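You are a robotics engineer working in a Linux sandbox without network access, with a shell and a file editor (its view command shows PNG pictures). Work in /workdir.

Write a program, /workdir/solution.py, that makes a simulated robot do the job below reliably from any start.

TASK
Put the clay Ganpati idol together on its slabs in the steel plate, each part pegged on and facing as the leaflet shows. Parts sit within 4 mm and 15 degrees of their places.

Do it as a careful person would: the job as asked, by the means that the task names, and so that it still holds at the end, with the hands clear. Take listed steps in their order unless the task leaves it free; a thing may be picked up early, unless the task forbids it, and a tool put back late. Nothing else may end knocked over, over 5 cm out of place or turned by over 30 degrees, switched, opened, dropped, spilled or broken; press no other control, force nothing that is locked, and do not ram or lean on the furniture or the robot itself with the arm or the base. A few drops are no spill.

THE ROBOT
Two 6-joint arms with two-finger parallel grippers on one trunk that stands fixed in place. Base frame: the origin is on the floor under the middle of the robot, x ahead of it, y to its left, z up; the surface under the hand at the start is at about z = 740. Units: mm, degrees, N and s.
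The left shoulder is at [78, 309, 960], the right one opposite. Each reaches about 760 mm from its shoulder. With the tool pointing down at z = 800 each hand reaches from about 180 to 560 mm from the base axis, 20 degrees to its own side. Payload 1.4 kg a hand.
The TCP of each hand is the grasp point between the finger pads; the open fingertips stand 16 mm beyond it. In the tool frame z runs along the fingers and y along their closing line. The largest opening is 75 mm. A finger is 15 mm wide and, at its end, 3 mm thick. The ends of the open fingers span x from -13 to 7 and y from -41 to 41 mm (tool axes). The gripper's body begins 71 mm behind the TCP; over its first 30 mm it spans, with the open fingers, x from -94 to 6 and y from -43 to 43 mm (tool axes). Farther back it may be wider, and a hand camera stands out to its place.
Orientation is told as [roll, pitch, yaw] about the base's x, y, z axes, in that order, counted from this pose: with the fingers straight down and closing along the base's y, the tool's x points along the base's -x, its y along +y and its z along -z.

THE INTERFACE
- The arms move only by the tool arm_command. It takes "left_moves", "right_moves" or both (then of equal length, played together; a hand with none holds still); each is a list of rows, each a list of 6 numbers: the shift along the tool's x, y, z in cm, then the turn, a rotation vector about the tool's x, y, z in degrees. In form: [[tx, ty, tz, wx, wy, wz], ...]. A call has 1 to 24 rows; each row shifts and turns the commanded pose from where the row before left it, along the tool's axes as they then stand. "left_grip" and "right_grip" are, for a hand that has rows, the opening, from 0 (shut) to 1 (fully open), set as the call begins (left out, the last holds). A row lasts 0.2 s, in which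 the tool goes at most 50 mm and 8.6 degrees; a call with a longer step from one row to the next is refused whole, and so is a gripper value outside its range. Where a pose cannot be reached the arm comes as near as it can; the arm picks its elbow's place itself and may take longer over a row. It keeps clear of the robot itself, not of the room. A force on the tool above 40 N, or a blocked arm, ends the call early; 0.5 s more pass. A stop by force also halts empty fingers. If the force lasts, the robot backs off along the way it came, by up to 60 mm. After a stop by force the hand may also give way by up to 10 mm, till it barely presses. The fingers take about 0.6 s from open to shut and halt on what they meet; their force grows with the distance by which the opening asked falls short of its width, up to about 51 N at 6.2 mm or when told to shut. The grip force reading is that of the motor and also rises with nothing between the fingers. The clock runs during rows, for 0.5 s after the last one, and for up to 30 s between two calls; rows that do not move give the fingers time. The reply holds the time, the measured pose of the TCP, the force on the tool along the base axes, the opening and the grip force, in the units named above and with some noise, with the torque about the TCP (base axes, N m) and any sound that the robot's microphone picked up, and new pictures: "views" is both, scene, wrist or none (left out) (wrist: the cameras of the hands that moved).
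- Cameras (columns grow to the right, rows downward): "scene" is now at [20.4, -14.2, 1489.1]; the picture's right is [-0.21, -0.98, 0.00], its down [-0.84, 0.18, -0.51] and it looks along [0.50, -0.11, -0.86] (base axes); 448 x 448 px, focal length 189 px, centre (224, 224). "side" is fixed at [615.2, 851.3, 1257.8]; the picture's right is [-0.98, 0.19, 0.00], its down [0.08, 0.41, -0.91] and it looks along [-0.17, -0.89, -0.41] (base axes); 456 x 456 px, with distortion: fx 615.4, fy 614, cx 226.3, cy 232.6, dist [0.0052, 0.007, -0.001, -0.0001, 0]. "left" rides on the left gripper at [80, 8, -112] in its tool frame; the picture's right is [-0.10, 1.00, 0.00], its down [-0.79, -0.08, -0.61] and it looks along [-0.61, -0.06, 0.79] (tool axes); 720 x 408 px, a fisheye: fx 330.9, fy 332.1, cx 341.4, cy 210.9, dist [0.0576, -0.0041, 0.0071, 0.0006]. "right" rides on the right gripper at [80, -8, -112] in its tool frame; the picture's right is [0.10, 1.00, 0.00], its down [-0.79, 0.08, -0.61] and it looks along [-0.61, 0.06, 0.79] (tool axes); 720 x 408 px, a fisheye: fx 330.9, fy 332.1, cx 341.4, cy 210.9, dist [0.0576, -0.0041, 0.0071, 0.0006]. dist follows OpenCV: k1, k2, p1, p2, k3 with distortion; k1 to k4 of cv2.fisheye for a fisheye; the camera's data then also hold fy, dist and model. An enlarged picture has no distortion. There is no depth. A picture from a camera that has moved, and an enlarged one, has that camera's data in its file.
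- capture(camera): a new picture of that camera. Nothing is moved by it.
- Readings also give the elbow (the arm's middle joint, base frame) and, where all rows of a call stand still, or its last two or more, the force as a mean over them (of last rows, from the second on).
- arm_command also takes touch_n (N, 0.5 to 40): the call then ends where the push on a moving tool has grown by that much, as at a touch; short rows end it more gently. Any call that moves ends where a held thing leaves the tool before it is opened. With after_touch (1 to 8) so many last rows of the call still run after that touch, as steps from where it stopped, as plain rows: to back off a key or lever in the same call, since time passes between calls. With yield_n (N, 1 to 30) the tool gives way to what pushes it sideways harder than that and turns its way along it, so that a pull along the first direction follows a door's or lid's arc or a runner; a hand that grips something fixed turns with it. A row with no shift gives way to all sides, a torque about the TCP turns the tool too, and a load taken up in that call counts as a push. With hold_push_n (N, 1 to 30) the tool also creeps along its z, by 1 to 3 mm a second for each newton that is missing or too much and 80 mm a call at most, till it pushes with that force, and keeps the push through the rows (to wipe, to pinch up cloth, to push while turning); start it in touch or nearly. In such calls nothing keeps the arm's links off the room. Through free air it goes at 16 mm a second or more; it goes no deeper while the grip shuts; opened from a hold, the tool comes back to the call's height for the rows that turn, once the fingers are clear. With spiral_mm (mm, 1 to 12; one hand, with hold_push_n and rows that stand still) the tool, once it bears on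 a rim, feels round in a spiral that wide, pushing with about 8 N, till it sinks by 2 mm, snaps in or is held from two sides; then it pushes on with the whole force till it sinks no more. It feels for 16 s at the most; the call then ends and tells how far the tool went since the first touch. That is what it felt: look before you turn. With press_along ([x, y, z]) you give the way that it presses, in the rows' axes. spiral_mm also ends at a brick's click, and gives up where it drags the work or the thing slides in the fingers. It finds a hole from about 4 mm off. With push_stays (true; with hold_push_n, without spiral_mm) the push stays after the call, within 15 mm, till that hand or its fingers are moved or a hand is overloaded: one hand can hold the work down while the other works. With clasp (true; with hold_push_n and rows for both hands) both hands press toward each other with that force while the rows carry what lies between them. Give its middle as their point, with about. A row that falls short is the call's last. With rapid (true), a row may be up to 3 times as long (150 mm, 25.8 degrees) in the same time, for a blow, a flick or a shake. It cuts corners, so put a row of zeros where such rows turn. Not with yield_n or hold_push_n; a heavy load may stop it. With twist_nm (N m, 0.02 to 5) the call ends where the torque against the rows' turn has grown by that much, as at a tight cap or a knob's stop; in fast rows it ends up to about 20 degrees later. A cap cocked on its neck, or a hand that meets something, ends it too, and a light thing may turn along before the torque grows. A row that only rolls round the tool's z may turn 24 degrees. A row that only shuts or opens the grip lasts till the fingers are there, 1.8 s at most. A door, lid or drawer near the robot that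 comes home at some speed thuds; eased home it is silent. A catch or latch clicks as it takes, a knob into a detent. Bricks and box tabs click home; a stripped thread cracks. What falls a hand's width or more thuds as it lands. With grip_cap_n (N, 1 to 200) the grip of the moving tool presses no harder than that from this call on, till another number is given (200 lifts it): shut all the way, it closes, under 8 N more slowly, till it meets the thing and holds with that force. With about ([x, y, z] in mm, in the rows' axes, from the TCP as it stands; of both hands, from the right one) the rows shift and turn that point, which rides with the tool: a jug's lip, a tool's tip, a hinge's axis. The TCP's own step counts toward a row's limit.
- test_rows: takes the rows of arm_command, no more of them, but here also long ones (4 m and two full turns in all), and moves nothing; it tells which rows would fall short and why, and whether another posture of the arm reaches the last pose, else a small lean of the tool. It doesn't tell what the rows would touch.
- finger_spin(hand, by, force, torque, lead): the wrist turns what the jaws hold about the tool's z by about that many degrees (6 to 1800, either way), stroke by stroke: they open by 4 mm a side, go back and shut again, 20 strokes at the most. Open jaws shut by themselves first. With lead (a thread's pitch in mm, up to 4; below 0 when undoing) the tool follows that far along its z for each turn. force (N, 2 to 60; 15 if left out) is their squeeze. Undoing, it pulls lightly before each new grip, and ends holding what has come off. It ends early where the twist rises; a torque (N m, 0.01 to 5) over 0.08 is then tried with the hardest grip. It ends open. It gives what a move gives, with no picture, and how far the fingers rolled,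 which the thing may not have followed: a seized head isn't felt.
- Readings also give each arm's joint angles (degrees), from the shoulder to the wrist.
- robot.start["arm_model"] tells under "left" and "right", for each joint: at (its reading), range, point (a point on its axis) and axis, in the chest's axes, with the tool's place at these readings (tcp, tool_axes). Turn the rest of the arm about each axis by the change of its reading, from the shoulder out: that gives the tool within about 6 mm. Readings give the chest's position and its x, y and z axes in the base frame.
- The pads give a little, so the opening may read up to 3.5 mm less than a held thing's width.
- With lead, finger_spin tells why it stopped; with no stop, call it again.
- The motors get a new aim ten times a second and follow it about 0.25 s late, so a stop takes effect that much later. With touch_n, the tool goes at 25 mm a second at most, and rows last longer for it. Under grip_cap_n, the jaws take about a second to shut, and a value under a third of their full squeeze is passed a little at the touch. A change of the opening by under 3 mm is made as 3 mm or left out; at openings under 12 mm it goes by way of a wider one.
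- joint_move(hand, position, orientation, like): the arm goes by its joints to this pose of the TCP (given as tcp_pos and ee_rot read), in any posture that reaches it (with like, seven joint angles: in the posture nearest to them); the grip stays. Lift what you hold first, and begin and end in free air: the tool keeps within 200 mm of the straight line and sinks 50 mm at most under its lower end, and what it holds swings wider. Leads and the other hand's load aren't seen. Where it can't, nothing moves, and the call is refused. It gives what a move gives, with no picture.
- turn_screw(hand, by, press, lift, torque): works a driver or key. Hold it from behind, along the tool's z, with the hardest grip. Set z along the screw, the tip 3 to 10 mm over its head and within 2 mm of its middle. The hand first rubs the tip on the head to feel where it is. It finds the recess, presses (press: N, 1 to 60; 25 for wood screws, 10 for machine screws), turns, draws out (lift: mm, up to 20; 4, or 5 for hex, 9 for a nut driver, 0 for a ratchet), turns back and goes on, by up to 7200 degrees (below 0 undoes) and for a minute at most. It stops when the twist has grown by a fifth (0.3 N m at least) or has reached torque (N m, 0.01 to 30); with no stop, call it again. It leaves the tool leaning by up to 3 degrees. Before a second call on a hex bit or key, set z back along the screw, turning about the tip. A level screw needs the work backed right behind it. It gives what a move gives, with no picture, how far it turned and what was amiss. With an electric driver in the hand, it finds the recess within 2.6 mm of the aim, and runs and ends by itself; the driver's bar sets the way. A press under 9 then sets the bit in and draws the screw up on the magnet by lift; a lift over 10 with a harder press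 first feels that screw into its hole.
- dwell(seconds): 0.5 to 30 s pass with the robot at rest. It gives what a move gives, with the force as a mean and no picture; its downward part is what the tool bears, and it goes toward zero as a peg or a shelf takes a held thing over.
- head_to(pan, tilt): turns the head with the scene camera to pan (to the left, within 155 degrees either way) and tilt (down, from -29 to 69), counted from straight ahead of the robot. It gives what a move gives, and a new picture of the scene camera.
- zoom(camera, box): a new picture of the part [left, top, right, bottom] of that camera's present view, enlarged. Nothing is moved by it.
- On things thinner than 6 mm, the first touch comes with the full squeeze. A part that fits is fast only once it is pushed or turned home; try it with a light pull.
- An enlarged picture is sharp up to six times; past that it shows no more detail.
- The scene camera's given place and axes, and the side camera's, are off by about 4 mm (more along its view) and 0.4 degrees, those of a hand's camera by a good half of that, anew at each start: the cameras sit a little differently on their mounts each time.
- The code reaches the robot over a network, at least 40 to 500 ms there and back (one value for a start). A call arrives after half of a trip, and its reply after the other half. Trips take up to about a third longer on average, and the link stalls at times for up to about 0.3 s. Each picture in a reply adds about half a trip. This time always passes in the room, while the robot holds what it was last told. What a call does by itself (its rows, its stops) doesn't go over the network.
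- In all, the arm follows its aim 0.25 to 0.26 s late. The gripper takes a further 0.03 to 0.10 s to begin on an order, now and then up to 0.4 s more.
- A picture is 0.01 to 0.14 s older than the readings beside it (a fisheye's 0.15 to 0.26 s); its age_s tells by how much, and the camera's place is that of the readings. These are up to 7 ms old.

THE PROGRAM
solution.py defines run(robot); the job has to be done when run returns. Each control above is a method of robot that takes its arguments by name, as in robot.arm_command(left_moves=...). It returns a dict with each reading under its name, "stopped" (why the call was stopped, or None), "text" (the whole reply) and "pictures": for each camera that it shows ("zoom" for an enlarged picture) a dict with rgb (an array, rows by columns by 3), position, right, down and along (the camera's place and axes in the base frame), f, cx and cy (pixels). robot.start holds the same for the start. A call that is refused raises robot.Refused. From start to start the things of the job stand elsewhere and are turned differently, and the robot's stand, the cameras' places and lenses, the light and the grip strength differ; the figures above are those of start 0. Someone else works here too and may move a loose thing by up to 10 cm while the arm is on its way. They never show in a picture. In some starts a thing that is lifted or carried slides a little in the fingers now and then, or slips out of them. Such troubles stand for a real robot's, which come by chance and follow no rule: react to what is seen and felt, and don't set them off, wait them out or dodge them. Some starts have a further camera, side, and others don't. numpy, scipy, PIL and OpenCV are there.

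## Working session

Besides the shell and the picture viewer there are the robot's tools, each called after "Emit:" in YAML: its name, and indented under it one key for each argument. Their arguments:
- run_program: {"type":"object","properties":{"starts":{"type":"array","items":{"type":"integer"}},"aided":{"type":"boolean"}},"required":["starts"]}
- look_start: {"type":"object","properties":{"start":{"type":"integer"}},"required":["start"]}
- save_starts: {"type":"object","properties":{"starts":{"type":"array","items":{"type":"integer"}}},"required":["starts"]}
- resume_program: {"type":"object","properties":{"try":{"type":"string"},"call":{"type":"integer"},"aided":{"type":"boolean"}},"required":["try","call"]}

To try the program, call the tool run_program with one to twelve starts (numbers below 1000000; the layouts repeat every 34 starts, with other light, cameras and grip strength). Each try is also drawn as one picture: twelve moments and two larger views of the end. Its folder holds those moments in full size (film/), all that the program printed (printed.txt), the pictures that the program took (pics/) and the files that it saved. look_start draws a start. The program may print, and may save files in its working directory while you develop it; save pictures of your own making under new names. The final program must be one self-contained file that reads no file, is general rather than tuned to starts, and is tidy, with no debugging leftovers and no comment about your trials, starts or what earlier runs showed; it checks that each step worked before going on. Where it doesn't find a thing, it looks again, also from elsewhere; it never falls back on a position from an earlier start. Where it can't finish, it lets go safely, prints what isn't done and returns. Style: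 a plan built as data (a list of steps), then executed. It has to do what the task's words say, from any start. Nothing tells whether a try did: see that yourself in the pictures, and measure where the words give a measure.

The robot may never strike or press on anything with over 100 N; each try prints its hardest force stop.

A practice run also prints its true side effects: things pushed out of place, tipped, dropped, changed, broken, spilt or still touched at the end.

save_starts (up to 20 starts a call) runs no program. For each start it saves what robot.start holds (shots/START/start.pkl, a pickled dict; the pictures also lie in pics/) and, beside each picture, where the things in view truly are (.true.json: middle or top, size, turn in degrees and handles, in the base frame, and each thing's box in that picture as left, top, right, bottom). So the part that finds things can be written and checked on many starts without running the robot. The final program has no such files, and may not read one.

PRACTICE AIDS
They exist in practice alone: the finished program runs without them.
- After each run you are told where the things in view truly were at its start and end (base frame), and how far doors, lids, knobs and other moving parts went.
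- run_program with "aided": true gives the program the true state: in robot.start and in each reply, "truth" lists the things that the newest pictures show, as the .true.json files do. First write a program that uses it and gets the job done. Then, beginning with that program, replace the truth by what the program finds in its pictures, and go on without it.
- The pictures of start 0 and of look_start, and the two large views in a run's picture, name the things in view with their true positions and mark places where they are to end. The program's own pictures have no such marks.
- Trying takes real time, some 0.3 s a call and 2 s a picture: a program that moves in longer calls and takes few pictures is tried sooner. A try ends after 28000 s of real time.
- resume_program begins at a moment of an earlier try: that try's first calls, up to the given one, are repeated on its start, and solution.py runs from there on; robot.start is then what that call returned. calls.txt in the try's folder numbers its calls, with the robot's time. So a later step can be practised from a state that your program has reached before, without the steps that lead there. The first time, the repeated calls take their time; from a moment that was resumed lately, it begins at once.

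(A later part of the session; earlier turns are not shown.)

```bash
cd /workdir; cat src/54_grasps.py src/43_parts.py
```

```text
# ======================================================================== ways to hold a part

STAND_OFF = 50.0
TO_TAKE, TO_LEAVE = 12.0, 7.0
PINCH, HALO_DISC = np.array([1.0, 0, 6]), np.array([0, 0.4, 27.6])
ON_THE_PAD = np.array([[1, 0, 1], [1, 0, 7], [1, 0, 11], [1, 0, 13.5], [5, 0, 12]])
FINGER_CORNERS = np.array([[7, 2, 16, 0], [-4, 2, 16, 0], [7, 22, -55, 0], [-47, 13, -29, 0], [-90, 20, -55, 0.0]])
WRIST_CORES = np.array([[-80, 30, -74, 14], [-80, -30, -74, 14], [-8, 30, -74, 14], [-8, -30, -74, 14], [87, 0, -121.5, 14],
                        *WRIST_MOTORS])


@functools.cache
def pinches(kind):
    """Pairs of spots on a part's skin that flat pads can squeeze, with the line of each squeeze and its cost."""
    solid = kind.solid
    random = np.random.default_rng(0)
    starts, normals = np.split(random.choice(np.c_[solid.points, solid.normals], 16000), 2, 1)
    lines = normals + random.normal(0, 0.1, normals.shape)
    lines[abs(lines[:, 2]) < 0.12, 2] = 0
    lines = unit(lines)
    ends = starts - 2 * lines
    for _ in range(24):
        ends += solid.distance(ends)[:, None] * lines
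    across = bearing(*np.meshgrid(np.arange(0, 180, 6), np.arange(-75, 76, 15))).reshape(-1, 3)
    upper = starts[starts[:, 2] > starts[:, 2].min() + 5]
    extremes = np.array([upper[[(upper @ line).argmax(), (upper @ line).argmin()]] for line in across])
    skews = np.r_[angle(normals, lines) + angle(solid.slope(ends), -lines), 1.5 * angle(extremes[:, 0] - extremes[:, 1], across)]
    spots, lines = np.r_[np.stack([starts, ends], 1), extremes][skews < 28], np.r_[lines, across][skews < 28]
    skews = skews[skews < 28]
    middles, widths = spots.mean(1), np.einsum('ij,ij->i', spots[:, 0] - spots[:, 1], lines)
    ring = 2.2 * bearing(np.arange(0, 360, 45), 0) @ np.swapaxes(frame(lines, [1, 0.3, 0.2]), 1, 2)
    sharp = solid.distance(spots[:, :, None] + ring[:, None]).max(2)
    lever = abs(np.einsum('ij,ij->i', kind.hole - middles, np.cross(lines, kind.way_in)))
    costs = ((skews / 12) ** 2 + (norm(np.cross(solid.centroid - middles, lines)) / (6 + solid.radius / 3)) ** 2
             + (lever / 14) ** 2 + 2 * np.minimum(sharp.max(1), 1) ** 2)
    good = (widths > 4) & (widths < 63) & (sharp.min(1) < 1)
    return spots[good], lines[good], widths[good], costs[good]


def spread_pinches(kind, up):
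    """The best pinch of each neighbourhood; those come first that are level as the part lies or as it will stand."""
    spots, lines, widths, costs = pinches(kind)
    turns, middles = rot(Z, np.arange(kind.alike) * 360 / kind.alike), spots.mean(1)
    ranks = np.where(costs < 10, costs + np.minimum(12 * abs(lines @ np.c_[Z, up]).min(1), 2.5), np.inf)
    while np.isfinite(ranks.min()):
        k = ranks.argmin()
        yield spots[k], lines[k], widths[k], costs[k]
        for R in turns:
            near = norm(middles - R @ middles[k]) < 2 + kind.solid.radius / (4 if abs(lines[k, 2]) > 0.8 or kind is HALO else 8)
            ranks[near & (abs(lines @ R @ lines[k]) > 0.96)] = np.inf


def on_the_pad(x, z):
    return (x < 5.5) & (z < 14.5) & (z - x < 18)


def grasps_of(kind, up):
    """Poses of a part in the tool's axes in which the fingers can take it, with the width and the cost of each.

    up is the way up in the part's axes as it lies."""
    swing, flip = (a.ravel() for a in np.meshgrid(np.arange(0, 360, 12), [0, 180]))
    in_tool = pose((rot(Z, flip) @ rot(Y, swing))[:, None], ON_THE_PAD).reshape(-1, 4, 4)
    skin, found = thinned(kind.solid.points, 2500), []
    for spots, line, width, cost in spread_pinches(kind, up):
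        to_pinch = inv(pose(frame(line, -up if abs(line @ up) < 0.9 else up[[1, 2, 0]])[:, [1, 2, 0]], spots.mean(0)))
        points, (x, _, z) = apply(to_pinch, skin), apply(in_tool @ to_pinch, spots).T
        fits = on_the_pad(x, z).all(0)
        edges = (z.max(0) / 10) ** 4 + (np.maximum(x.max(0), 0) / 4.4) ** 4
        fits &= WRIST.solid.distance(apply(in_tool, points[:150])).min(1) > 9
        points = apply(in_tool, points[abs(points[:, 1]) > width / 2 - 1][:300])
        for spare, least in ((3, 0.5), (TO_TAKE, 2.5)):
            fits &= FINGER.solid.distance(mirror(points, Y) - Y * (width + spare) / 2).min(1, initial=9) > least
        found += [(G @ to_pinch, width, cost + edge) for G, edge in zip(in_tool[fits], edges[fits])]
    return found


def slipperiness(piece, grasps, widths):
    """What it costs that a part is apt to turn or slip in grasps. The heavy halo needs the pads well inside its disc."""
    if piece.kind is not HALO:
        return (widths < 6.5) * (0 if piece.kind is EAR else 5 if piece.kind is TRUNK else 25)
    x, _, z = (apply(inv(grasps), PINCH) - HALO_DISC).T
    sound = (abs(grasps[:, 1, 1]) > 0.95) & (np.hypot(x, z) < 42)
    return np.where(sound, (x / 15) ** 2, 25 if piece.T[2, 2] < 0.75 else 200)


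def squared(kind, grasp):
    """A part's pose in the tool's axes once the pads have shut on it: the halo's flat faces turn into them."""
    if kind is not HALO or abs(grasp[1, 1]) < 0.95:
        return grasp
    grasp = turned(grasp, np.degrees(np.cross(grasp[:3, 1] * np.sign(grasp[1, 1]), Y)), PINCH)
    return shifted(grasp, -apply(grasp, HALO_DISC)[1] * Y)


def alike_poses(kind, T, most=ROUND):
    """The poses (alike, ..., 4, 4) in which a part looks as it does at T."""
    count = min(kind.alike, most)
    return np.array([T @ pose(rot(Z, 360 * k / count)) for k in range(count)])


def backed(tools, distance):
    return tools @ pose(p=-np.multiply.outer(distance, Z))


def crowding(gaps):
    """What it costs to come so near to something with the fingers."""
    return np.where(gaps > 0.3, 9 / (np.clip(gaps, 0, 8) + 1) - 1, np.inf)


class Visits:
    """What it costs an arm to take or leave a part with its tool at each pose of a table; a column's rows are choices.

    The empty hand comes or goes along its fingers, opened by spare; the loaded one by lift. Costs are first told by
    reach and posture alone; check() adds what the nearness of obstacles costs, which may be undercut by grace.
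    Postures cost more that leave the joints less than slack to make up for a part that turns in the fingers."""

    def __init__(self, arm, tools, widths, costs, spare, lift, obstacles, grace=0.0, slack=0.0):
        self.arm, self.tools, self.spare, self.lift, self.obstacles = arm, tools, spare, lift, obstacles
        self.widths, self.grace = np.broadcast_to(widths, tools.shape[:2]), grace
        self.cost, self.checked = np.full(tools.shape[:2], np.inf), np.zeros(tools.shape[:2], bool)
        near = (norm(tools[..., :3, 3] - SHOULDER[arm.hand]) < 780) & (tools[..., 2, 3] - 100 * tools[..., 2, 2] > TABLE)
        for cells in np.array_split(np.argwhere(near), 1 + near.sum() // 4000):
            T = tools[tuple(cells.T)]
            q, margin = arm.solve(np.array([T, shifted(T, lift), backed(T, STAND_OFF)]))
            cells, T, elbow, margin = (a[margin.min(0) > 2.5] for a in (cells, T, q[0, :, 2], margin.min(0)))
            corners = FINGER_CORNERS + np.multiply.outer(self.widths[tuple(cells.T)] + spare, [[0, 0.5, 0, 0]])
            clear = np.min([clearance(obstacles, carried(T, balls), 1)
                            for balls in (corners, corners * [1, -1, 1, 1], WRIST_CORES)], 0) > 0.9 - grace
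            posture = 9 / np.maximum(margin, 1) + np.maximum(slack - margin, 0) + (angle(T[:, :3, 2], -Z) / 60) ** 2 + 3 * T[:, 2, 1] ** 2
            self.cost[tuple(cells.T)] = np.where(clear, posture + (np.maximum(70 - elbow, 0) / 20) ** 2, np.inf)
        self.cost += costs

    def check(self, rows, columns):
        new = ~self.checked[rows, columns] & np.isfinite(self.cost[rows, columns])
        self.checked[rows, columns] = True
        rows, columns = rows[new], columns[new]
        for spare, back, lift in ((1, 0, 0), (0, 0, 0), (1, 18, 0), (0, 0, 0.4), (1, STAND_OFF, 0), (0, 0, 1)):
            q = self.arm.solve(shifted(backed(self.tools[rows, columns], back), lift * self.lift))[0]
            gaps = self.arm.leeway(q, self.widths[rows, columns] + spare * self.spare, self.obstacles)
            self.cost[rows, columns] += np.where(self.arm.allowed(q), crowding(gaps + self.grace) / 4, np.inf)
            clear = np.isfinite(self.cost[rows, columns])
            rows, columns = rows[clear], columns[clear]

    def best(self, column):
        return self.tools[self.cost[:, column].argmin(), column]


def cheapest(visits, count=1, costs=0.0):
    """The columns that cost least for all visits together, and their costs."""
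    for _ in range(40):
        total = costs + sum(visit.cost.min(0) for visit in visits)
        order = np.argsort(total)[:np.isfinite(total).sum()]
        known = np.all([visit.checked[visit.cost[:, order].argmin(0), order] for visit in visits], 0)
        if known[:count].all():
            break
        for visit in visits:
            rows = np.argsort(visit.cost[:, order[~known][:32]], 0)[:1 + 32 // (~known).sum()]
            visit.check(rows.ravel(), np.resize(order[~known][:32], rows.size))
    return order[known][:count], total[order[known][:count]]


def resemble(grasps, grasp):
    return ((np.einsum('ijk,jk', grasps[:, :3, :3], grasp[:3, :3]) > 2.9)
            & (norm(inv(grasps)[:, :3, 3] - inv(grasp)[:3, 3]) < 10))


def varied(visits, grasps, costs, count):
    """The cheapest of the grasps for a visit, leaving out those that are much like a cheaper one; and their costs."""
    costs, chosen, totals = costs.copy(), [], []
    while len(chosen) < count and len((batch := cheapest([visits], 30, costs))[0]):
        for k, total in zip(*batch):
            if np.isfinite(costs[k]):
                chosen, totals = chosen + [k], totals + [total]
                costs[resemble(grasps, grasps[k])] = np.inf
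    return np.array(chosen, int), np.array(totals)


def squeezed(solid, skin, grasp):
    """A grasp centred on what lies between the fingers, with its width and cost. skin holds points and their normals.

    The flat faces of the halo turn into the pads when they are pinched askew."""
    points = apply(grasp, skin[:, :3])
    covered = np.flatnonzero(on_the_pad(points[:, 0], points[:, 2]))
    if len(covered) < 20 or WRIST.solid.distance(points[:150]).min() < 9:
        return grasp, 0.0, np.inf
    ends = covered[np.argsort(points[covered, 1])][[[0, 1, 2, 3], [-1, -2, -3, -4]]]
    spots, normals = points[ends].mean(1), skin[ends, 3:].mean(1) @ grasp[:3, :3].T
    line = spots[1] - spots[0]
    if solid is HALO.solid and abs(grasp[1, 1]) > 0.95:
        line = grasp[:3, 1] * line[1] / grasp[1, 1]
    skew = max(angle([-normals[0], normals[1], Y], line).max(), angle(normals[1] - normals[0], Y))
    lever = norm(np.cross(points.mean(0) - spots.mean(0), unit(line))) / (6 + solid.radius / 3)
    cost = 6 + (skew / 9) ** 2 + lever ** 2 + 30 * (skew > 25) + 100 * (not 4 < line[1] < 63)
    return shifted(grasp, -spots[:, 1].mean() * Y), line[1], cost


def makeshift_grasps(arm, piece, usual, lift, obstacles):
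    """Like grasps_of, for a part that is hard to get at: poses that the arm can take are tried, and the best varied.

    The first ones are the usual grasps set askew, and poses that point away from the shoulder."""
    solid, outward, count = piece.solid, piece.centre - SHOULDER[arm.hand], 40000
    spread = RANDOM.choice([0.3, 1], count)
    axes = (rot(Z, np.degrees(np.arctan2(outward[1], outward[0])) + spread * RANDOM.laplace(0, 40, count))
            @ rot(Y, spread * RANDOM.triangular(-43, 0, 52, count) - 52) @ DOWN @ rot(Z, RANDOM.laplace(0, 20, count)))
    tools = RANDOM.permutation(np.r_[
        pose(axes, apply(piece.T, RANDOM.choice(solid.points, count)) - axes @ [3, 0, 12]),
        RANDOM.choice(alike_poses(piece.kind, piece.T), count) @ inv(RANDOM.choice(usual, count))
        @ nudge(RANDOM.normal(0, (10, 6, 10, 2, 1, 3), (count, 6)))])
    skin, found = thinned(np.c_[solid.points, solid.normals], 3000), []
    for _ in range(4):
        tools = tools[np.isfinite(Visits(arm, tools[None], 0, 0, 0, lift, obstacles).cost[0])][:800]
        if not len(tools):
            break
        grasps, widths, costs = map(np.array, zip(*(squeezed(solid, skin, grasp) for grasp in inv(tools) @ piece.T)))
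        totals = costs + slipperiness(piece, grasps, widths)
        visits = Visits(arm, piece.T @ inv(grasps)[None], widths, totals, TO_TAKE, lift, obstacles)
        best = np.argsort(visits.cost[0])[:120]
        visits.check(0 * best, best)
        found += [(grasps[k], widths[k], costs[k]) for k in best if visits.cost[0, k] < np.inf]
        parents = tools[np.argsort(np.minimum(visits.cost[0] + 20 * ~visits.checked[0], totals + 40))[:40]]
        tools = RANDOM.choice(parents, 6000) @ nudge(RANDOM.normal(0, (3, 2, 4, 2, 1, 2), (6000, 6)))
    return found
# ======================================================================== the kinds of parts, and their places

@dataclass(frozen=True)
class Kind:
    """A shape within two corners, the place where it takes its peg, and the turns about z that leave it alike."""
    shape: object
    low: tuple
    high: tuple
    hole: tuple
    alike: int = 1
    way_in: tuple = (0, 0, -1)

    def solid(self):
        return Solid(self.shape, self.low, self.high, float(np.clip(norm(np.subtract(self.high, self.low)) / 140, 0.6, 1.3)))


ROUND = 24
SLABS = Kind(slabs, (-101, -91, 0), (101, 81, 40), (0, 0, 0))
BOLSTER = Kind(bolster, (-26, -13, -11), (26, 13, 12), (0, 0, -9.7), 2)
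BELLY = Kind(belly, (-28, -28, -28), (28, 28, 28), (0, 0, -27.8), ROUND)
RIGHT_LEG = Kind(right_leg, (-34, -35, -17), (34, 35, 18), (-14.6, -13, -15.8))
LEFT_LEG = Kind(left_leg, (-34, -35, -17), (34, 35, 18), (14.6, -13, -15.8))
CHEST = Kind(chest, (-41, -23, -21), (41, 22, 22), (0, -0.5, -20.5))
BLESSING_ARM = Kind(blessing_arm, (-13, -32, -24), (12, 32, 25), (1.2, -2.8, -23))
OPEN_ARM = Kind(open_arm, (-10, -44, -24), (15, 41, 25), (1.35, 5, -23))
HEAD = Kind(head, (-23, -27, -27), (23, 27, 27), (0, 2.1, -26.5))
TRUNK = Kind(trunk, (-10, -26, -51), (28, 16, 12), (0, 0, 0), way_in=tuple(bearing(90, -20)))
EAR = Kind(ear, (-22, -8, -22), (23, 8, 23), (-13.6, 0, -22.7))
CROWN = Kind(crown, (-22, -22, -22), (22, 22, 22), (0, 0, -21.5), ROUND)
MOUSE = Kind(mouse, (-21, -11, -10), (22, 11, 12), (2.3, 0.6, -9.2))
MODAK = Kind(modak, (-10, -10, -11), (10, 10, 11), (0, 0, -11.8), ROUND)
HALO = Kind(halo, (-53, -8, -79), (53, 8, 80), (0, 0, -79))
FINGER = Kind(finger, (-95, 0, -63), (8, 23, 17), (0, 0, 0))
WRIST = Kind(wrist, (-96, -45, -190), (106, 45, -60), (0, 0, 0))


@dataclass(frozen=True)
class Step:
    """A part goes on a peg of another: the peg's foot in that one's axes, its length, and the part's turn on it."""
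    name: str
    kind: Kind
    on: str
    peg: tuple
    length: float
    yaw: float = 0.0


PLAN = [
    Step('right bolster', BOLSTER, 'slabs', (-56.4, 43.7, 27.0), 11.0),
    Step('left bolster', BOLSTER, 'slabs', (56.4, 43.7, 27.0), 11.0),
    Step('belly', BELLY, 'slabs', (0, 10.4, 27.0), 11.4),
    Step('right leg', RIGHT_LEG, 'slabs', (-52.4, -25.9, 27.0), 11.6),
    Step('left leg', LEFT_LEG, 'slabs', (52.4, -25.9, 27.0), 11.6),
    Step('mouse', MOUSE, 'slabs', (40.4, -72.3, 14.8), 8.6),
    Step('chest', CHEST, 'belly', (0, 0, 15.0), 12.5),
    Step('blessing arm', BLESSING_ARM, 'right leg', (-14.2, -0.1, 7.1), 10.0),
    Step('open-handed arm', OPEN_ARM, 'left leg', (14.2, -0.1, 7.1), 10.0),
    Step('head', HEAD, 'chest', (0, -0.5, 8.9), 12.4),
    Step('trunk', TRUNK, 'head', (0, -19.4, -10.9), 15.5),
    Step('right ear', EAR, 'chest', (-32.2, 1.5, 8.9), 12.4, 180),
    Step('left ear', EAR, 'chest', (32.2, 1.5, 8.9), 12.4),
    Step('crown', CROWN, 'head', (0, 2.1, 15.0), 11.0),
    Step('modak', MODAK, 'open-handed arm', (1.5, -30.7, -15.2), 10.0),
    Step('halo', HALO, 'slabs', (0, 53.7, 27.0), 11.3),
]
STEPS = {step.name: step for step in PLAN}
```

```bash
cd /workdir; cat src/62_routes.py src/52_room.py
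```

```text
# ======================================================================== how a part gets to its place

LIFT = 45 * Z
EASY = 7.0


@dataclass
class Route:
    """What to do with a part held in one of some grasps: 'seat' it, 'rest' it or 'pass' it on, with the tool at a pose.

    To pass it, the other hand takes it in the grasp given by onward, at a width."""
    cost: float
    grasp: int
    action: str
    tool: np.ndarray
    onward: np.ndarray = None
    width: float = 0.0


def seat_choices(kind, seat):
    """The poses (n, 1, 4, 4) in which a part can go onto its peg, and their costs.

    The halo stands farthest off; it may lean forward till it is let go."""
    if kind is HALO:
        leans = np.array([[0], [1.5], [3]])
        return seat @ pose(rot(X, leans), kind.hole) @ pose(p=np.negative(kind.hole)), 3 * leans
    seats = alike_poses(kind, seat)[:, None]
    return seats, np.minimum(angle(seats[..., :3, 1], seat[:3, 1]) / 4, 5) * (kind is BELLY)


class Planner:
    """Weighs the ways to bring a piece to the seat of a step: at once, by way of the table, or from hand to hand.

    The grasps that were tried before cost more, and so does a change of grasp with each of them.
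    If daring, it also weighs grasps that are apt to slip. With keep_off, the piece is only to be put aside, clear of
    those bodies."""

    def __init__(self, arms, room, step, piece, tried, daring=False, keep_off=None):
        self.arms, self.room, self.piece, self.kind, self.keep_off = arms, room, piece, step.kind, keep_off
        self.step, self.lift = step, LIFT[2] * room.way_out(piece)
        self.lying, self.obstacles, self.finals = room.resting(piece), room.obstacles(piece), {}
        self.detour, self.daring = 2.0 + 2 * len(tried), daring
        self.grasps, self.widths, self.costs = self.ways_to_hold(self.obstacles)
        for grasp in tried:
            self.costs += 4 * np.any([resemble(self.grasps, alike) for alike in alike_poses(step.kind, grasp)], 0)
        self.seats, self.seat_costs = seat_choices(step.kind, room.seat(step))
        self.way_out = -(step.length + 25) * room.seat(step)[:3, :3] @ step.kind.way_in
        self.placings = {arm: Visits(arm, self.seats @ inv(self.grasps), self.widths, self.seat_costs, TO_LEAVE,
                                     self.way_out, self.obstacles, slack=11) for arm in arms}

    def ways_to_hold(self, obstacles):
        """The piece's poses in the tool's axes, the widths there, and their costs."""
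        piece, arm = Piece(self.kind, self.lying), min(self.arms, key=lambda arm: norm(self.piece.centre - SHOULDER[arm.hand]))
        grasps, widths, costs = map(np.array, zip(*grasps_of(self.kind, self.piece.T[2, :3])))
        sound = slipperiness(piece, grasps, widths) < 100
        found = [*zip(grasps[sound], widths[sound], costs[sound]),
                 *makeshift_grasps(arm, piece, grasps[sound], self.lift, obstacles)]
        grasps, widths, costs = map(np.array, zip(*found))
        costs = np.where(costs < (70 if self.daring else 30), costs + slipperiness(piece, grasps, widths), np.inf)
        return grasps[costs < 100], widths[costs < 100], costs[costs < 100]

    def picks(self, arm, grasps, widths, obstacles):
        tools = alike_poses(self.kind, self.lying)[:, None] @ inv(grasps)
        return Visits(arm, tools, widths, 0, TO_TAKE, self.lift, obstacles)

    def final_grasps(self, arm):
        if arm not in self.finals:
            self.finals[arm] = varied(self.placings[arm], self.grasps, self.costs, 70)
        return self.finals[arm]

    def first_grasp(self):
        """The arm that is to take the piece where it lies, the piece's pose in its tool and the width there, or None."""
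        picks = {arm: self.picks(arm, self.grasps, self.widths, self.obstacles) for arm in self.arms}
        options = [(cost, arm, grasp) for arm in self.arms if self.keep_off is None
                   for grasp, cost in zip(*cheapest([picks[arm], self.placings[arm]], 1, self.costs))]
        log('direct', [(round(cost, 1), arm.hand) for cost, arm, _ in options])  # dev
        if min((cost for cost, _, _ in options), default=np.inf) > EASY + self.detour:
            for arm in self.arms:
                chosen, costs = varied(picks[arm], self.grasps, self.costs, 70)
                routes = self.detours(arm, self.grasps[chosen], self.widths[chosen], costs) if len(chosen) else []
                options += [(route.cost, arm, chosen[route.grasp]) for route in routes]
                log('detours', arm.hand, len(chosen), [(round(route.cost, 1), route.action) for route in routes])  # dev
        if options:
            _, arm, grasp = min(options, key=lambda option: option[0])
            return arm, inv(picks[arm].best(grasp)) @ self.lying, self.widths[grasp]
        return None

    def hindrance(self):
        """The loose part that keeps the hands from this piece, and the bodies of the arm that would take it; or None."""
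        near = [other for other in self.room.loose if 0 < norm(other.centre - self.piece.centre) < 280]
        obstacles = self.room.obstacles(self.piece, *near)
        grasps, widths, costs = self.ways_to_hold(obstacles)
        for arm in self.arms:
            picks, options = self.picks(arm, grasps, widths, obstacles), []
            for grasp, cost in zip(*cheapest([picks], 20, costs)):
                q = arm.solve(backed(picks.best(grasp), np.array([0, 18, STAND_OFF])))[0]
                blocking = [other for other in near if arm.leeway(q, widths[grasp] + TO_TAKE, [other]).min() < 1]
                if blocking:
                    options.append((cost + 10 * len(blocking), blocking[0], arm.obstacles(picks.best(grasp))))
            if options:
                return min(options, key=lambda option: option[0])[1:]
        return None

    def onward(self, arm):
        """The best route for the piece as the arm holds it. If that is not known for sure, it has to be set down."""
        G, width = arm.load.T[None], np.array([arm.gap + 1.5])
        placing = Visits(arm, self.seats @ inv(G), width, self.seat_costs, TO_LEAVE, self.way_out, self.obstacles, 1.5)
        routes = [Route(cost, 0, 'seat', placing.best(0)) for cost in cheapest([placing])[1] if self.keep_off is None]
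        if not arm.load.sure:
            routes = list(self.by_table(arm, G, width, np.zeros(1), 1.5))
        elif not routes or routes[0].cost > EASY + self.detour:
            routes += self.detours(arm, G, width, np.zeros(1), 1.5)
        log('onward', [(round(route.cost, 1), route.action) for route in routes])  # dev
        return min(routes, key=lambda route: route.cost, default=None)

    def detours(self, arm, grasps, widths, costs, grace=0.0):
        routes = list(self.by_table(arm, grasps, widths, costs, grace))
        return routes + list(self.by_hand(arm, grasps, widths, costs, grace) if self.keep_off is None else [])

    def rests(self):
        """Poses in which the piece can be left at the free spots: upright, or as it lay."""
        solid, boards, yaws = self.kind.solid, self.room.boards, rot(Z, np.arange(0, 360, 30))
        axes = [] if self.kind is TRUNK else list(yaws[:max(12 // self.kind.alike, 1)])
        if self.lying[2, 2] < 0.75 or self.kind is TRUNK:
            axes += list(yaws @ self.lying[:3, :3])
        rests = np.reshape([set_down(self.kind, pose(R, spot - R @ solid.centre), boards)
                            for spot in self.room.free_spots(self.piece, self.keep_off or []) for R in axes], (-1, 4, 4))
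        balls = carried(rests, balls_round(solid, 6))
        standing = [*self.room.furniture, self.room.rim, *self.room.pieces(self.piece), *(self.keep_off or [])]
        return rests[(clearance(standing, balls) > 8) & (np.ptp(level_at(boards, balls[..., :3]), axis=1) == 0)]

    def by_table(self, arm, grasps, widths, costs, grace):
        """Routes to a rest from which an arm can seat the piece, and at a high cost one to any rest."""
        def visits(arm, grasps, widths, costs, turns):
            tools = turns[:, None] @ inv(grasps)[:, None]
            return Visits(arm, tools.reshape(-1, len(rests), 4, 4), np.tile(widths, len(turns))[:, None],
                          np.tile(costs, len(turns))[:, None], TO_TAKE, LIFT, self.obstacles, grace)

        rests = self.rests()
        if len(rests):
            upright, turns = rests[:, 2, 2] > 0.99, alike_poses(self.kind, rests, 12)
            leave = visits(arm, grasps, widths, costs, np.where(upright[:, None, None], turns, rests))
            ring = rests[:, None, :3, 3] + 55 * bearing(np.arange(0, 360, 30), 0)
            cramped = (np.ptp(level_at(self.room.boards, ring), axis=1) > 0) | self.room.in_plate(ring).any(1)
            base = self.detour + 1.5 * cramped + (6 + 4 * cramped) * (upright & (self.kind in (EAR, HALO)))
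            options = [cheapest([leave], 1, base + 30 + abs(rests[:, 1, 3]) / 50)]
            for taker in self.arms:
                chosen, onward = (a[:240 // (2 + len(turns))] for a in self.final_grasps(taker))
                if len(chosen):
                    options.append(cheapest([leave, visits(taker, self.grasps[chosen], self.widths[chosen], onward, turns)],
                                            1, base))
            for columns, totals in options:
                for k, cost in zip(columns, totals):
                    yield Route(cost, leave.cost[:, k].argmin() % len(grasps), 'rest', leave.best(k))

    def by_hand(self, giver, grasps, widths, costs, grace):
        chosen, onward = self.final_grasps(giver.other)
        others, other_widths = self.grasps[chosen], self.widths[chosen]
        total = self.detour + 2 + costs[:, None] + onward
        total[angle(grasps[:, None, 2, :3], others[:, 2, :3]) < 70] = np.inf
        taker = np.concatenate([carried(inv(others), balls) for balls in
                                (finger_balls(other_widths), finger_balls(other_widths + TO_TAKE), wrist_balls(False))], 1)
        for row, G, width in zip(total, grasps, widths):
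            apart = np.flatnonzero(np.isfinite(row))
            gaps = clearance(hand_bodies(inv(G), width) + hand_bodies(inv(G), width + TO_TAKE)[1:], taker[apart], 10)
            row[apart] += crowding(gaps - 2 + grace)
        for _ in range(12):
            if not np.isfinite(total).any():
                break
            i, j = np.unravel_index(total.argmin(), total.shape)
            for cost, tool in self.meetings(giver, grasps[i], others[j]):
                yield Route(total[i, j] + cost, i, 'pass', tool, others[j], other_widths[j])
                return
            total[np.outer(angle(grasps[:, 2, :3], grasps[i, 2, :3]) < 20, angle(others[:, 2, :3], others[j, 2, :3]) < 20)] = np.inf

    def meetings(self, giver, grasp, other):
        """Poses of the giver's tool at which the other hand can take the piece, with their costs; the best first."""
        places = RANDOM.uniform((self.room.base[0, 3] - 140, -200, 850), (520, 220, 960), (5000, 3))
        poses = pose(Rotation.random(len(places), RANDOM).as_matrix(), places)
        tools = {giver: poses @ inv(grasp), giver.other: poses @ inv(other)}
        margin = np.min([arm.solve(backed(T, back))[1] for arm, T in tools.items() for back in (0, STAND_OFF)], 0)
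        costs = 12 / np.maximum(margin, 1) + self.room.in_plate(places, 20) + (places[:, 2] - 850) / 200
        for k in np.argsort(costs + 100 * (margin < 6))[:min((margin >= 6).sum(), 25)]:
            postures = {arm: arm.solve(backed(T[k], np.array([0, STAND_OFF])))[0] for arm, T in tools.items()}
            if all(arm.allowed(q).all() and arm.leeway(q, 50, self.obstacles + arm.other.obstacles(tools[arm.other][k])[:1],
                                                       False).min() > 8 for arm, q in postures.items()):
                yield costs[k], tools[giver][k]

# ======================================================================== keeping clear of things

ROOMY = 16.0
EFFORT = np.array([1.2, 1.2, 1, 0.6, 0.5, 0.3])
UPPER_ARM = np.linspace([0, 0, 60, 50], [0, 0, 264, 50], 5)
FOREARM = np.linspace([20, 0, 50, 45], [245, 0, 60, 45], 6)
WRIST_MOTORS = np.array([[-44, 0, -215, 42], [-95, 0, -195, 45.0]])
TABLE_TOP = Box.standing((600, 0), (1200, 3000), 0, TABLE)
WALL = Box(pose(p=(500, -950, 1000)), np.array([1000, 200, 1000]))


def robot_body(p):
    """What the robot keeps its hands out of: its trunk, its shoulders and its head."""
    p = mirror(p, Y)
    return union(block(p, (0, 0, 551), (163, 430, 302)), limb(p, (60, 300, 700, 50), (60, 300, 900, 50)),
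                 block(p, (0, 0, 1200), (110, 150, 400)))


@dataclass(eq=False)
class Balls:
    """An obstacle made of balls (x, y, z, radius)."""
    balls: np.ndarray

    def __post_init__(self):
        self.centre = self.balls[:, :3].mean(0)
        self.radius = (norm(self.balls[:, :3] - self.centre) + self.balls[:, 3]).max()

    def distance(self, points):
        return (cdist(points, self.balls[:, :3]) - self.balls[:, 3]).min(1)


class Padded:
    """An obstacle with a margin round it."""

    def __init__(self, thing, margin):
        self.thing, self.margin, self.centre, self.radius = thing, margin, thing.centre, thing.radius + margin

    def distance(self, points):
        return self.thing.distance(points) - self.margin


def thinned(points, count):
    return points[np.random.default_rng(0).permutation(len(points))[:count]]


@functools.cache
def balls_round(solid, slack, growth=0.0):
    """A few balls that cover a solid. They stand out by slack, and by more with the distance from its origin."""
    cells = thinned(np.argwhere(solid.grid < -0.4), 60000)
    centres, depth = solid.low + cells * solid.step, -solid.grid[tuple(cells.T)]
    ridge = depth > ndimage.maximum_filter(-solid.grid, 3)[tuple(cells.T)] - 0.7 * solid.step
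    balls = thinned(np.c_[centres, depth + slack + growth * norm(centres)][ridge], 2000)
    skin = thinned(solid.points, 6000)
    covers = np.array([norm(skin - ball[:3]) < ball[3] for ball in balls])
    gains, left, chosen = covers.sum(1), np.ones(len(skin), bool), []
    while gains.max() > 2:
        chosen.append(gains.argmax())
        gains -= covers[:, left & covers[chosen[-1]]].sum(1)
        left &= ~covers[chosen[-1]]
    return balls[chosen]


def carried(T, balls):
    centres = balls[..., :3] @ np.swapaxes(T[..., :3, :3], -1, -2) + T[..., None, :3, 3]
    return np.concatenate([centres, np.broadcast_to(balls[..., 3:], (*centres.shape[:-1], 1))], -1)


def finger_balls(gap, fine=True):
    """The fingers in the tool's axes, for one opening or for many."""
    finger = balls_round(FINGER.solid, 0.4 if fine else 5, 0.05) + np.multiply.outer(gap, [[0, 0.5, 0, 0]])
    return np.concatenate([finger, finger * [1, -1, 1, 1]], -2)


def wrist_balls(fine=True):
    return np.r_[balls_round(WRIST.solid, 3 if fine else 10), WRIST_MOTORS]


def link_balls(links):
    return np.concatenate([carried(links[1], UPPER_ARM), carried(links[2], FOREARM)], -2)


def hand_bodies(tool, gap):
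    finger = pose(p=(0, gap / 2, 0))
    return [Body(WRIST.solid, tool), Body(FINGER.solid, tool @ finger),
            Body(FINGER.solid, tool @ np.diag([1.0, -1, 1, 1]) @ finger)]


def clearance(obstacles, balls, most=ROOMY):
    """The least gap between obstacles and each set of balls (..., n, 4), up to a most."""
    centres, radii = np.ascontiguousarray(balls[..., :3]).reshape(-1, 3), balls[..., 3].ravel()
    gaps = np.full(len(radii), float(most))
    low, high = (centres - radii[:, None]).min(0, initial=1e4), (centres + radii[:, None]).max(0, initial=-1e4)
    for obstacle in obstacles:
        if norm(np.clip(obstacle.centre, low, high) - obstacle.centre) < obstacle.radius + most:
            near = np.flatnonzero(norm(centres - obstacle.centre) - radii < obstacle.radius + most)
            gaps[near] = np.minimum(gaps[near], obstacle.distance(centres[near]) - radii[near])
    return gaps.reshape(balls.shape[:-1]).min(-1)


class Room:
    """What is known of the things on the table."""

    def __init__(self, base, boards, furniture):
        self.boards, self.furniture, self.loose, self.seated = boards, furniture, [], {'slabs': Piece(SLABS, base)}

    @property
    def base(self):
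        return self.seated['slabs'].T

    @property
    def levels(self):
        """What a part may lie on."""
        return self.boards + [Box(self.base @ pose(p=(0, y, 0)), np.array(half))
                              for y, half in ((-5, (98, 83, 15)), (7.4, (83, 58, 27)))]

    @property
    def rim(self):
        """The steel plate's rim."""
        return Balls(carried(self.base, np.c_[141 * bearing(np.arange(0, 360, 4), 0) + 7 * Z, np.full(90, 10)]))

    def pieces(self, *without):
        return [piece for piece in (*self.seated.values(), *self.loose) if piece not in without]

    def obstacles(self, *without):
        """The ground counts as a little lower than it is, since a fingertip may touch it."""
        ground = [Box(shifted(box.T, -1.5 * Z), box.half) for box in (TABLE_TOP, *self.boards)]
        return [WALL, self.rim, *ground, *self.furniture,
                *(piece if piece.sure or piece.radius > 35 else Balls(np.array([[*piece.centre, piece.radius + 2]]))
                  for piece in self.pieces(*without))]

    def on_table(self, points):
        """Whether a part may lie at points."""
        ahead = points[..., 0] - self.base[0, 3]
        return (ahead > -240) & (ahead < 360) & (abs(points[..., 1] + 100) < 680) & (self.furniture[-1].distance(points) > -10)

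    def in_plate(self, points, margin=0.0):
        return norm((points - self.base[:3, 3])[..., :2]) < 150 + margin

    def move(self, by):
        for thing in (*self.boards, *self.furniture, *self.pieces()):
            thing.T = by @ thing.T

    def move_idol(self, base):
        by = base @ inv(self.base)
        for piece in self.seated.values():
            piece.T = by @ piece.T

    def level(self):
        """Sets the idol back onto the table; an arm's reckoning has it a little off."""
        self.move_idol(pose(frame(Z, self.base[:3, 0]), (*self.base[:2, 3], TABLE)))

    def seat(self, step, bearer=None):
        """Where a part belongs: on its peg as that stands, square to the slabs unless its own peg is square."""
        if bearer is None:
            bearer = self.seated[step.on].T if step.on in self.seated else self.seat(STEPS[step.on])
        axes = (bearer if step.kind is TRUNK else self.base)[:3, :3] @ rot(Z, step.yaw)
        return pose(axes, apply(bearer, step.peg) - axes @ step.kind.hole)

    def place(self, step):
        """Where the leaflet has a part, counted from the slabs."""
        return self.seat(step, self.place(STEPS[step.on]) if step.on in STEPS else self.base)

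    def astray(self, step, piece):
        """By how many mm a part, or what it is to bear, is off the step's place, and by how many degrees."""
        place = self.place(step)
        turns = alike_poses(step.kind, piece.T, 2)
        T = turns[norm(rotvec((turns @ inv(place))[:, :3, :3])).argmin()]
        points = np.array([step.kind.solid.centre, *(other.peg + other.kind.solid.centre * (other.kind is TRUNK)
                                                     for other in PLAN if other.on == step.name)])
        turned = angle(T[:3, 2], place[:3, 2]) if step.kind.alike == ROUND else norm(rotvec((T @ inv(place))[:3, :3]))
        return norm(apply(T, points) - apply(place, points)).max(), turned

    def resting(self, piece):
        """A loose part's pose on what it lies on; an arm's reckoning has it a little above or below."""
        T = set_down(piece.kind, piece.T, self.levels)
        return T if norm((T - piece.T)[:3, 3]) < 9 else piece.T

    def way_out(self, piece):
        """The way in which to lift a loose part: up, unless it hangs on its peg."""
        for step in PLAN:
            seat, hole = self.seat(step), piece.kind.hole
            if step.kind is piece.kind and norm(apply(piece.T, hole) - apply(seat, hole)) < step.length:
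                return -seat[:3, :3] @ step.kind.way_in
        return Z

    def free_spots(self, piece, keep_off):
        """Level places on the table or a board with room for a part and a hand, well spread."""
        grid = np.stack(np.meshgrid(np.arange(-150, 100, 12) + self.base[0, 3], np.arange(-600, 400, 12), TABLE), -1)
        spots, radius = grid.reshape(-1, 3), min(piece.radius, 45)
        levels = level_at(self.boards, spots[:, None] + (radius + 6) * bearing(np.arange(0, 360, 45), 0))
        spots = np.c_[spots[:, :2], levels[:, 0]][np.ptp(levels, axis=1) == 0]
        spots = spots[~self.in_plate(spots, 10 + radius)]
        probes = np.c_[spots + 10 * Z, np.full(len(spots), radius)][:, None]
        gaps = clearance([*self.furniture, *self.pieces(piece), *keep_off], probes, 45) - abs(spots[:, 1] + 50) / 100
        chosen = []
        while len(chosen) < 14 and gaps.max(initial=0) > 12:
            chosen.append(spots[gaps.argmax()])
            gaps[norm(spots - chosen[-1]) < 60] = 0
        return np.reshape(chosen, (-1, 3))


def joint_line(a, b):
    return np.linspace(a, b, int(norm((b - a) * EFFORT) / 1.6) + 2)[1:]


def find_path(start, goal, free, hints, tries=250):
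    """The corners of a way through free joint angles, found by two trees that grow toward each other."""
    def grow(tree, target):
        branch = min(tree, key=lambda branch: norm(branch[-1] - target))
        line = joint_line(branch[-1], target)
        reached = np.argmin(np.r_[free(line), False])
        if reached == len(line) or reached > 4:
            tree.append([*branch, line[-1] if reached == len(line) else line[reached - 3]])
        return reached == len(line)

    trees = [[[start]], [[goal]]]
    if grow(trees[0], goal):
        return [start, goal]
    for tree, targets in zip(trees, hints):
        for target in targets:
            grow(tree, target)
    for k in range(tries):
        mine, other = trees[k % 2], trees[1 - k % 2]
        if k > 1:
            grow(mine, np.clip(start + RANDOM.random() * (goal - start) + RANDOM.normal(0, 12 + k / 5, 6), *LIMITS.T))
        if grow(other, mine[-1][-1]):
            corners = trees[0][-1] + trees[1][-1][-2::-1]
            path = [start]
            while len(corners) > 1:
                corners = corners[next(n for n in range(len(corners) - 1, 0, -1)
                                       if n == 1 or free(joint_line(corners[0], corners[n])).all()):]
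                path.append(corners[0])
            return path
    return None
```

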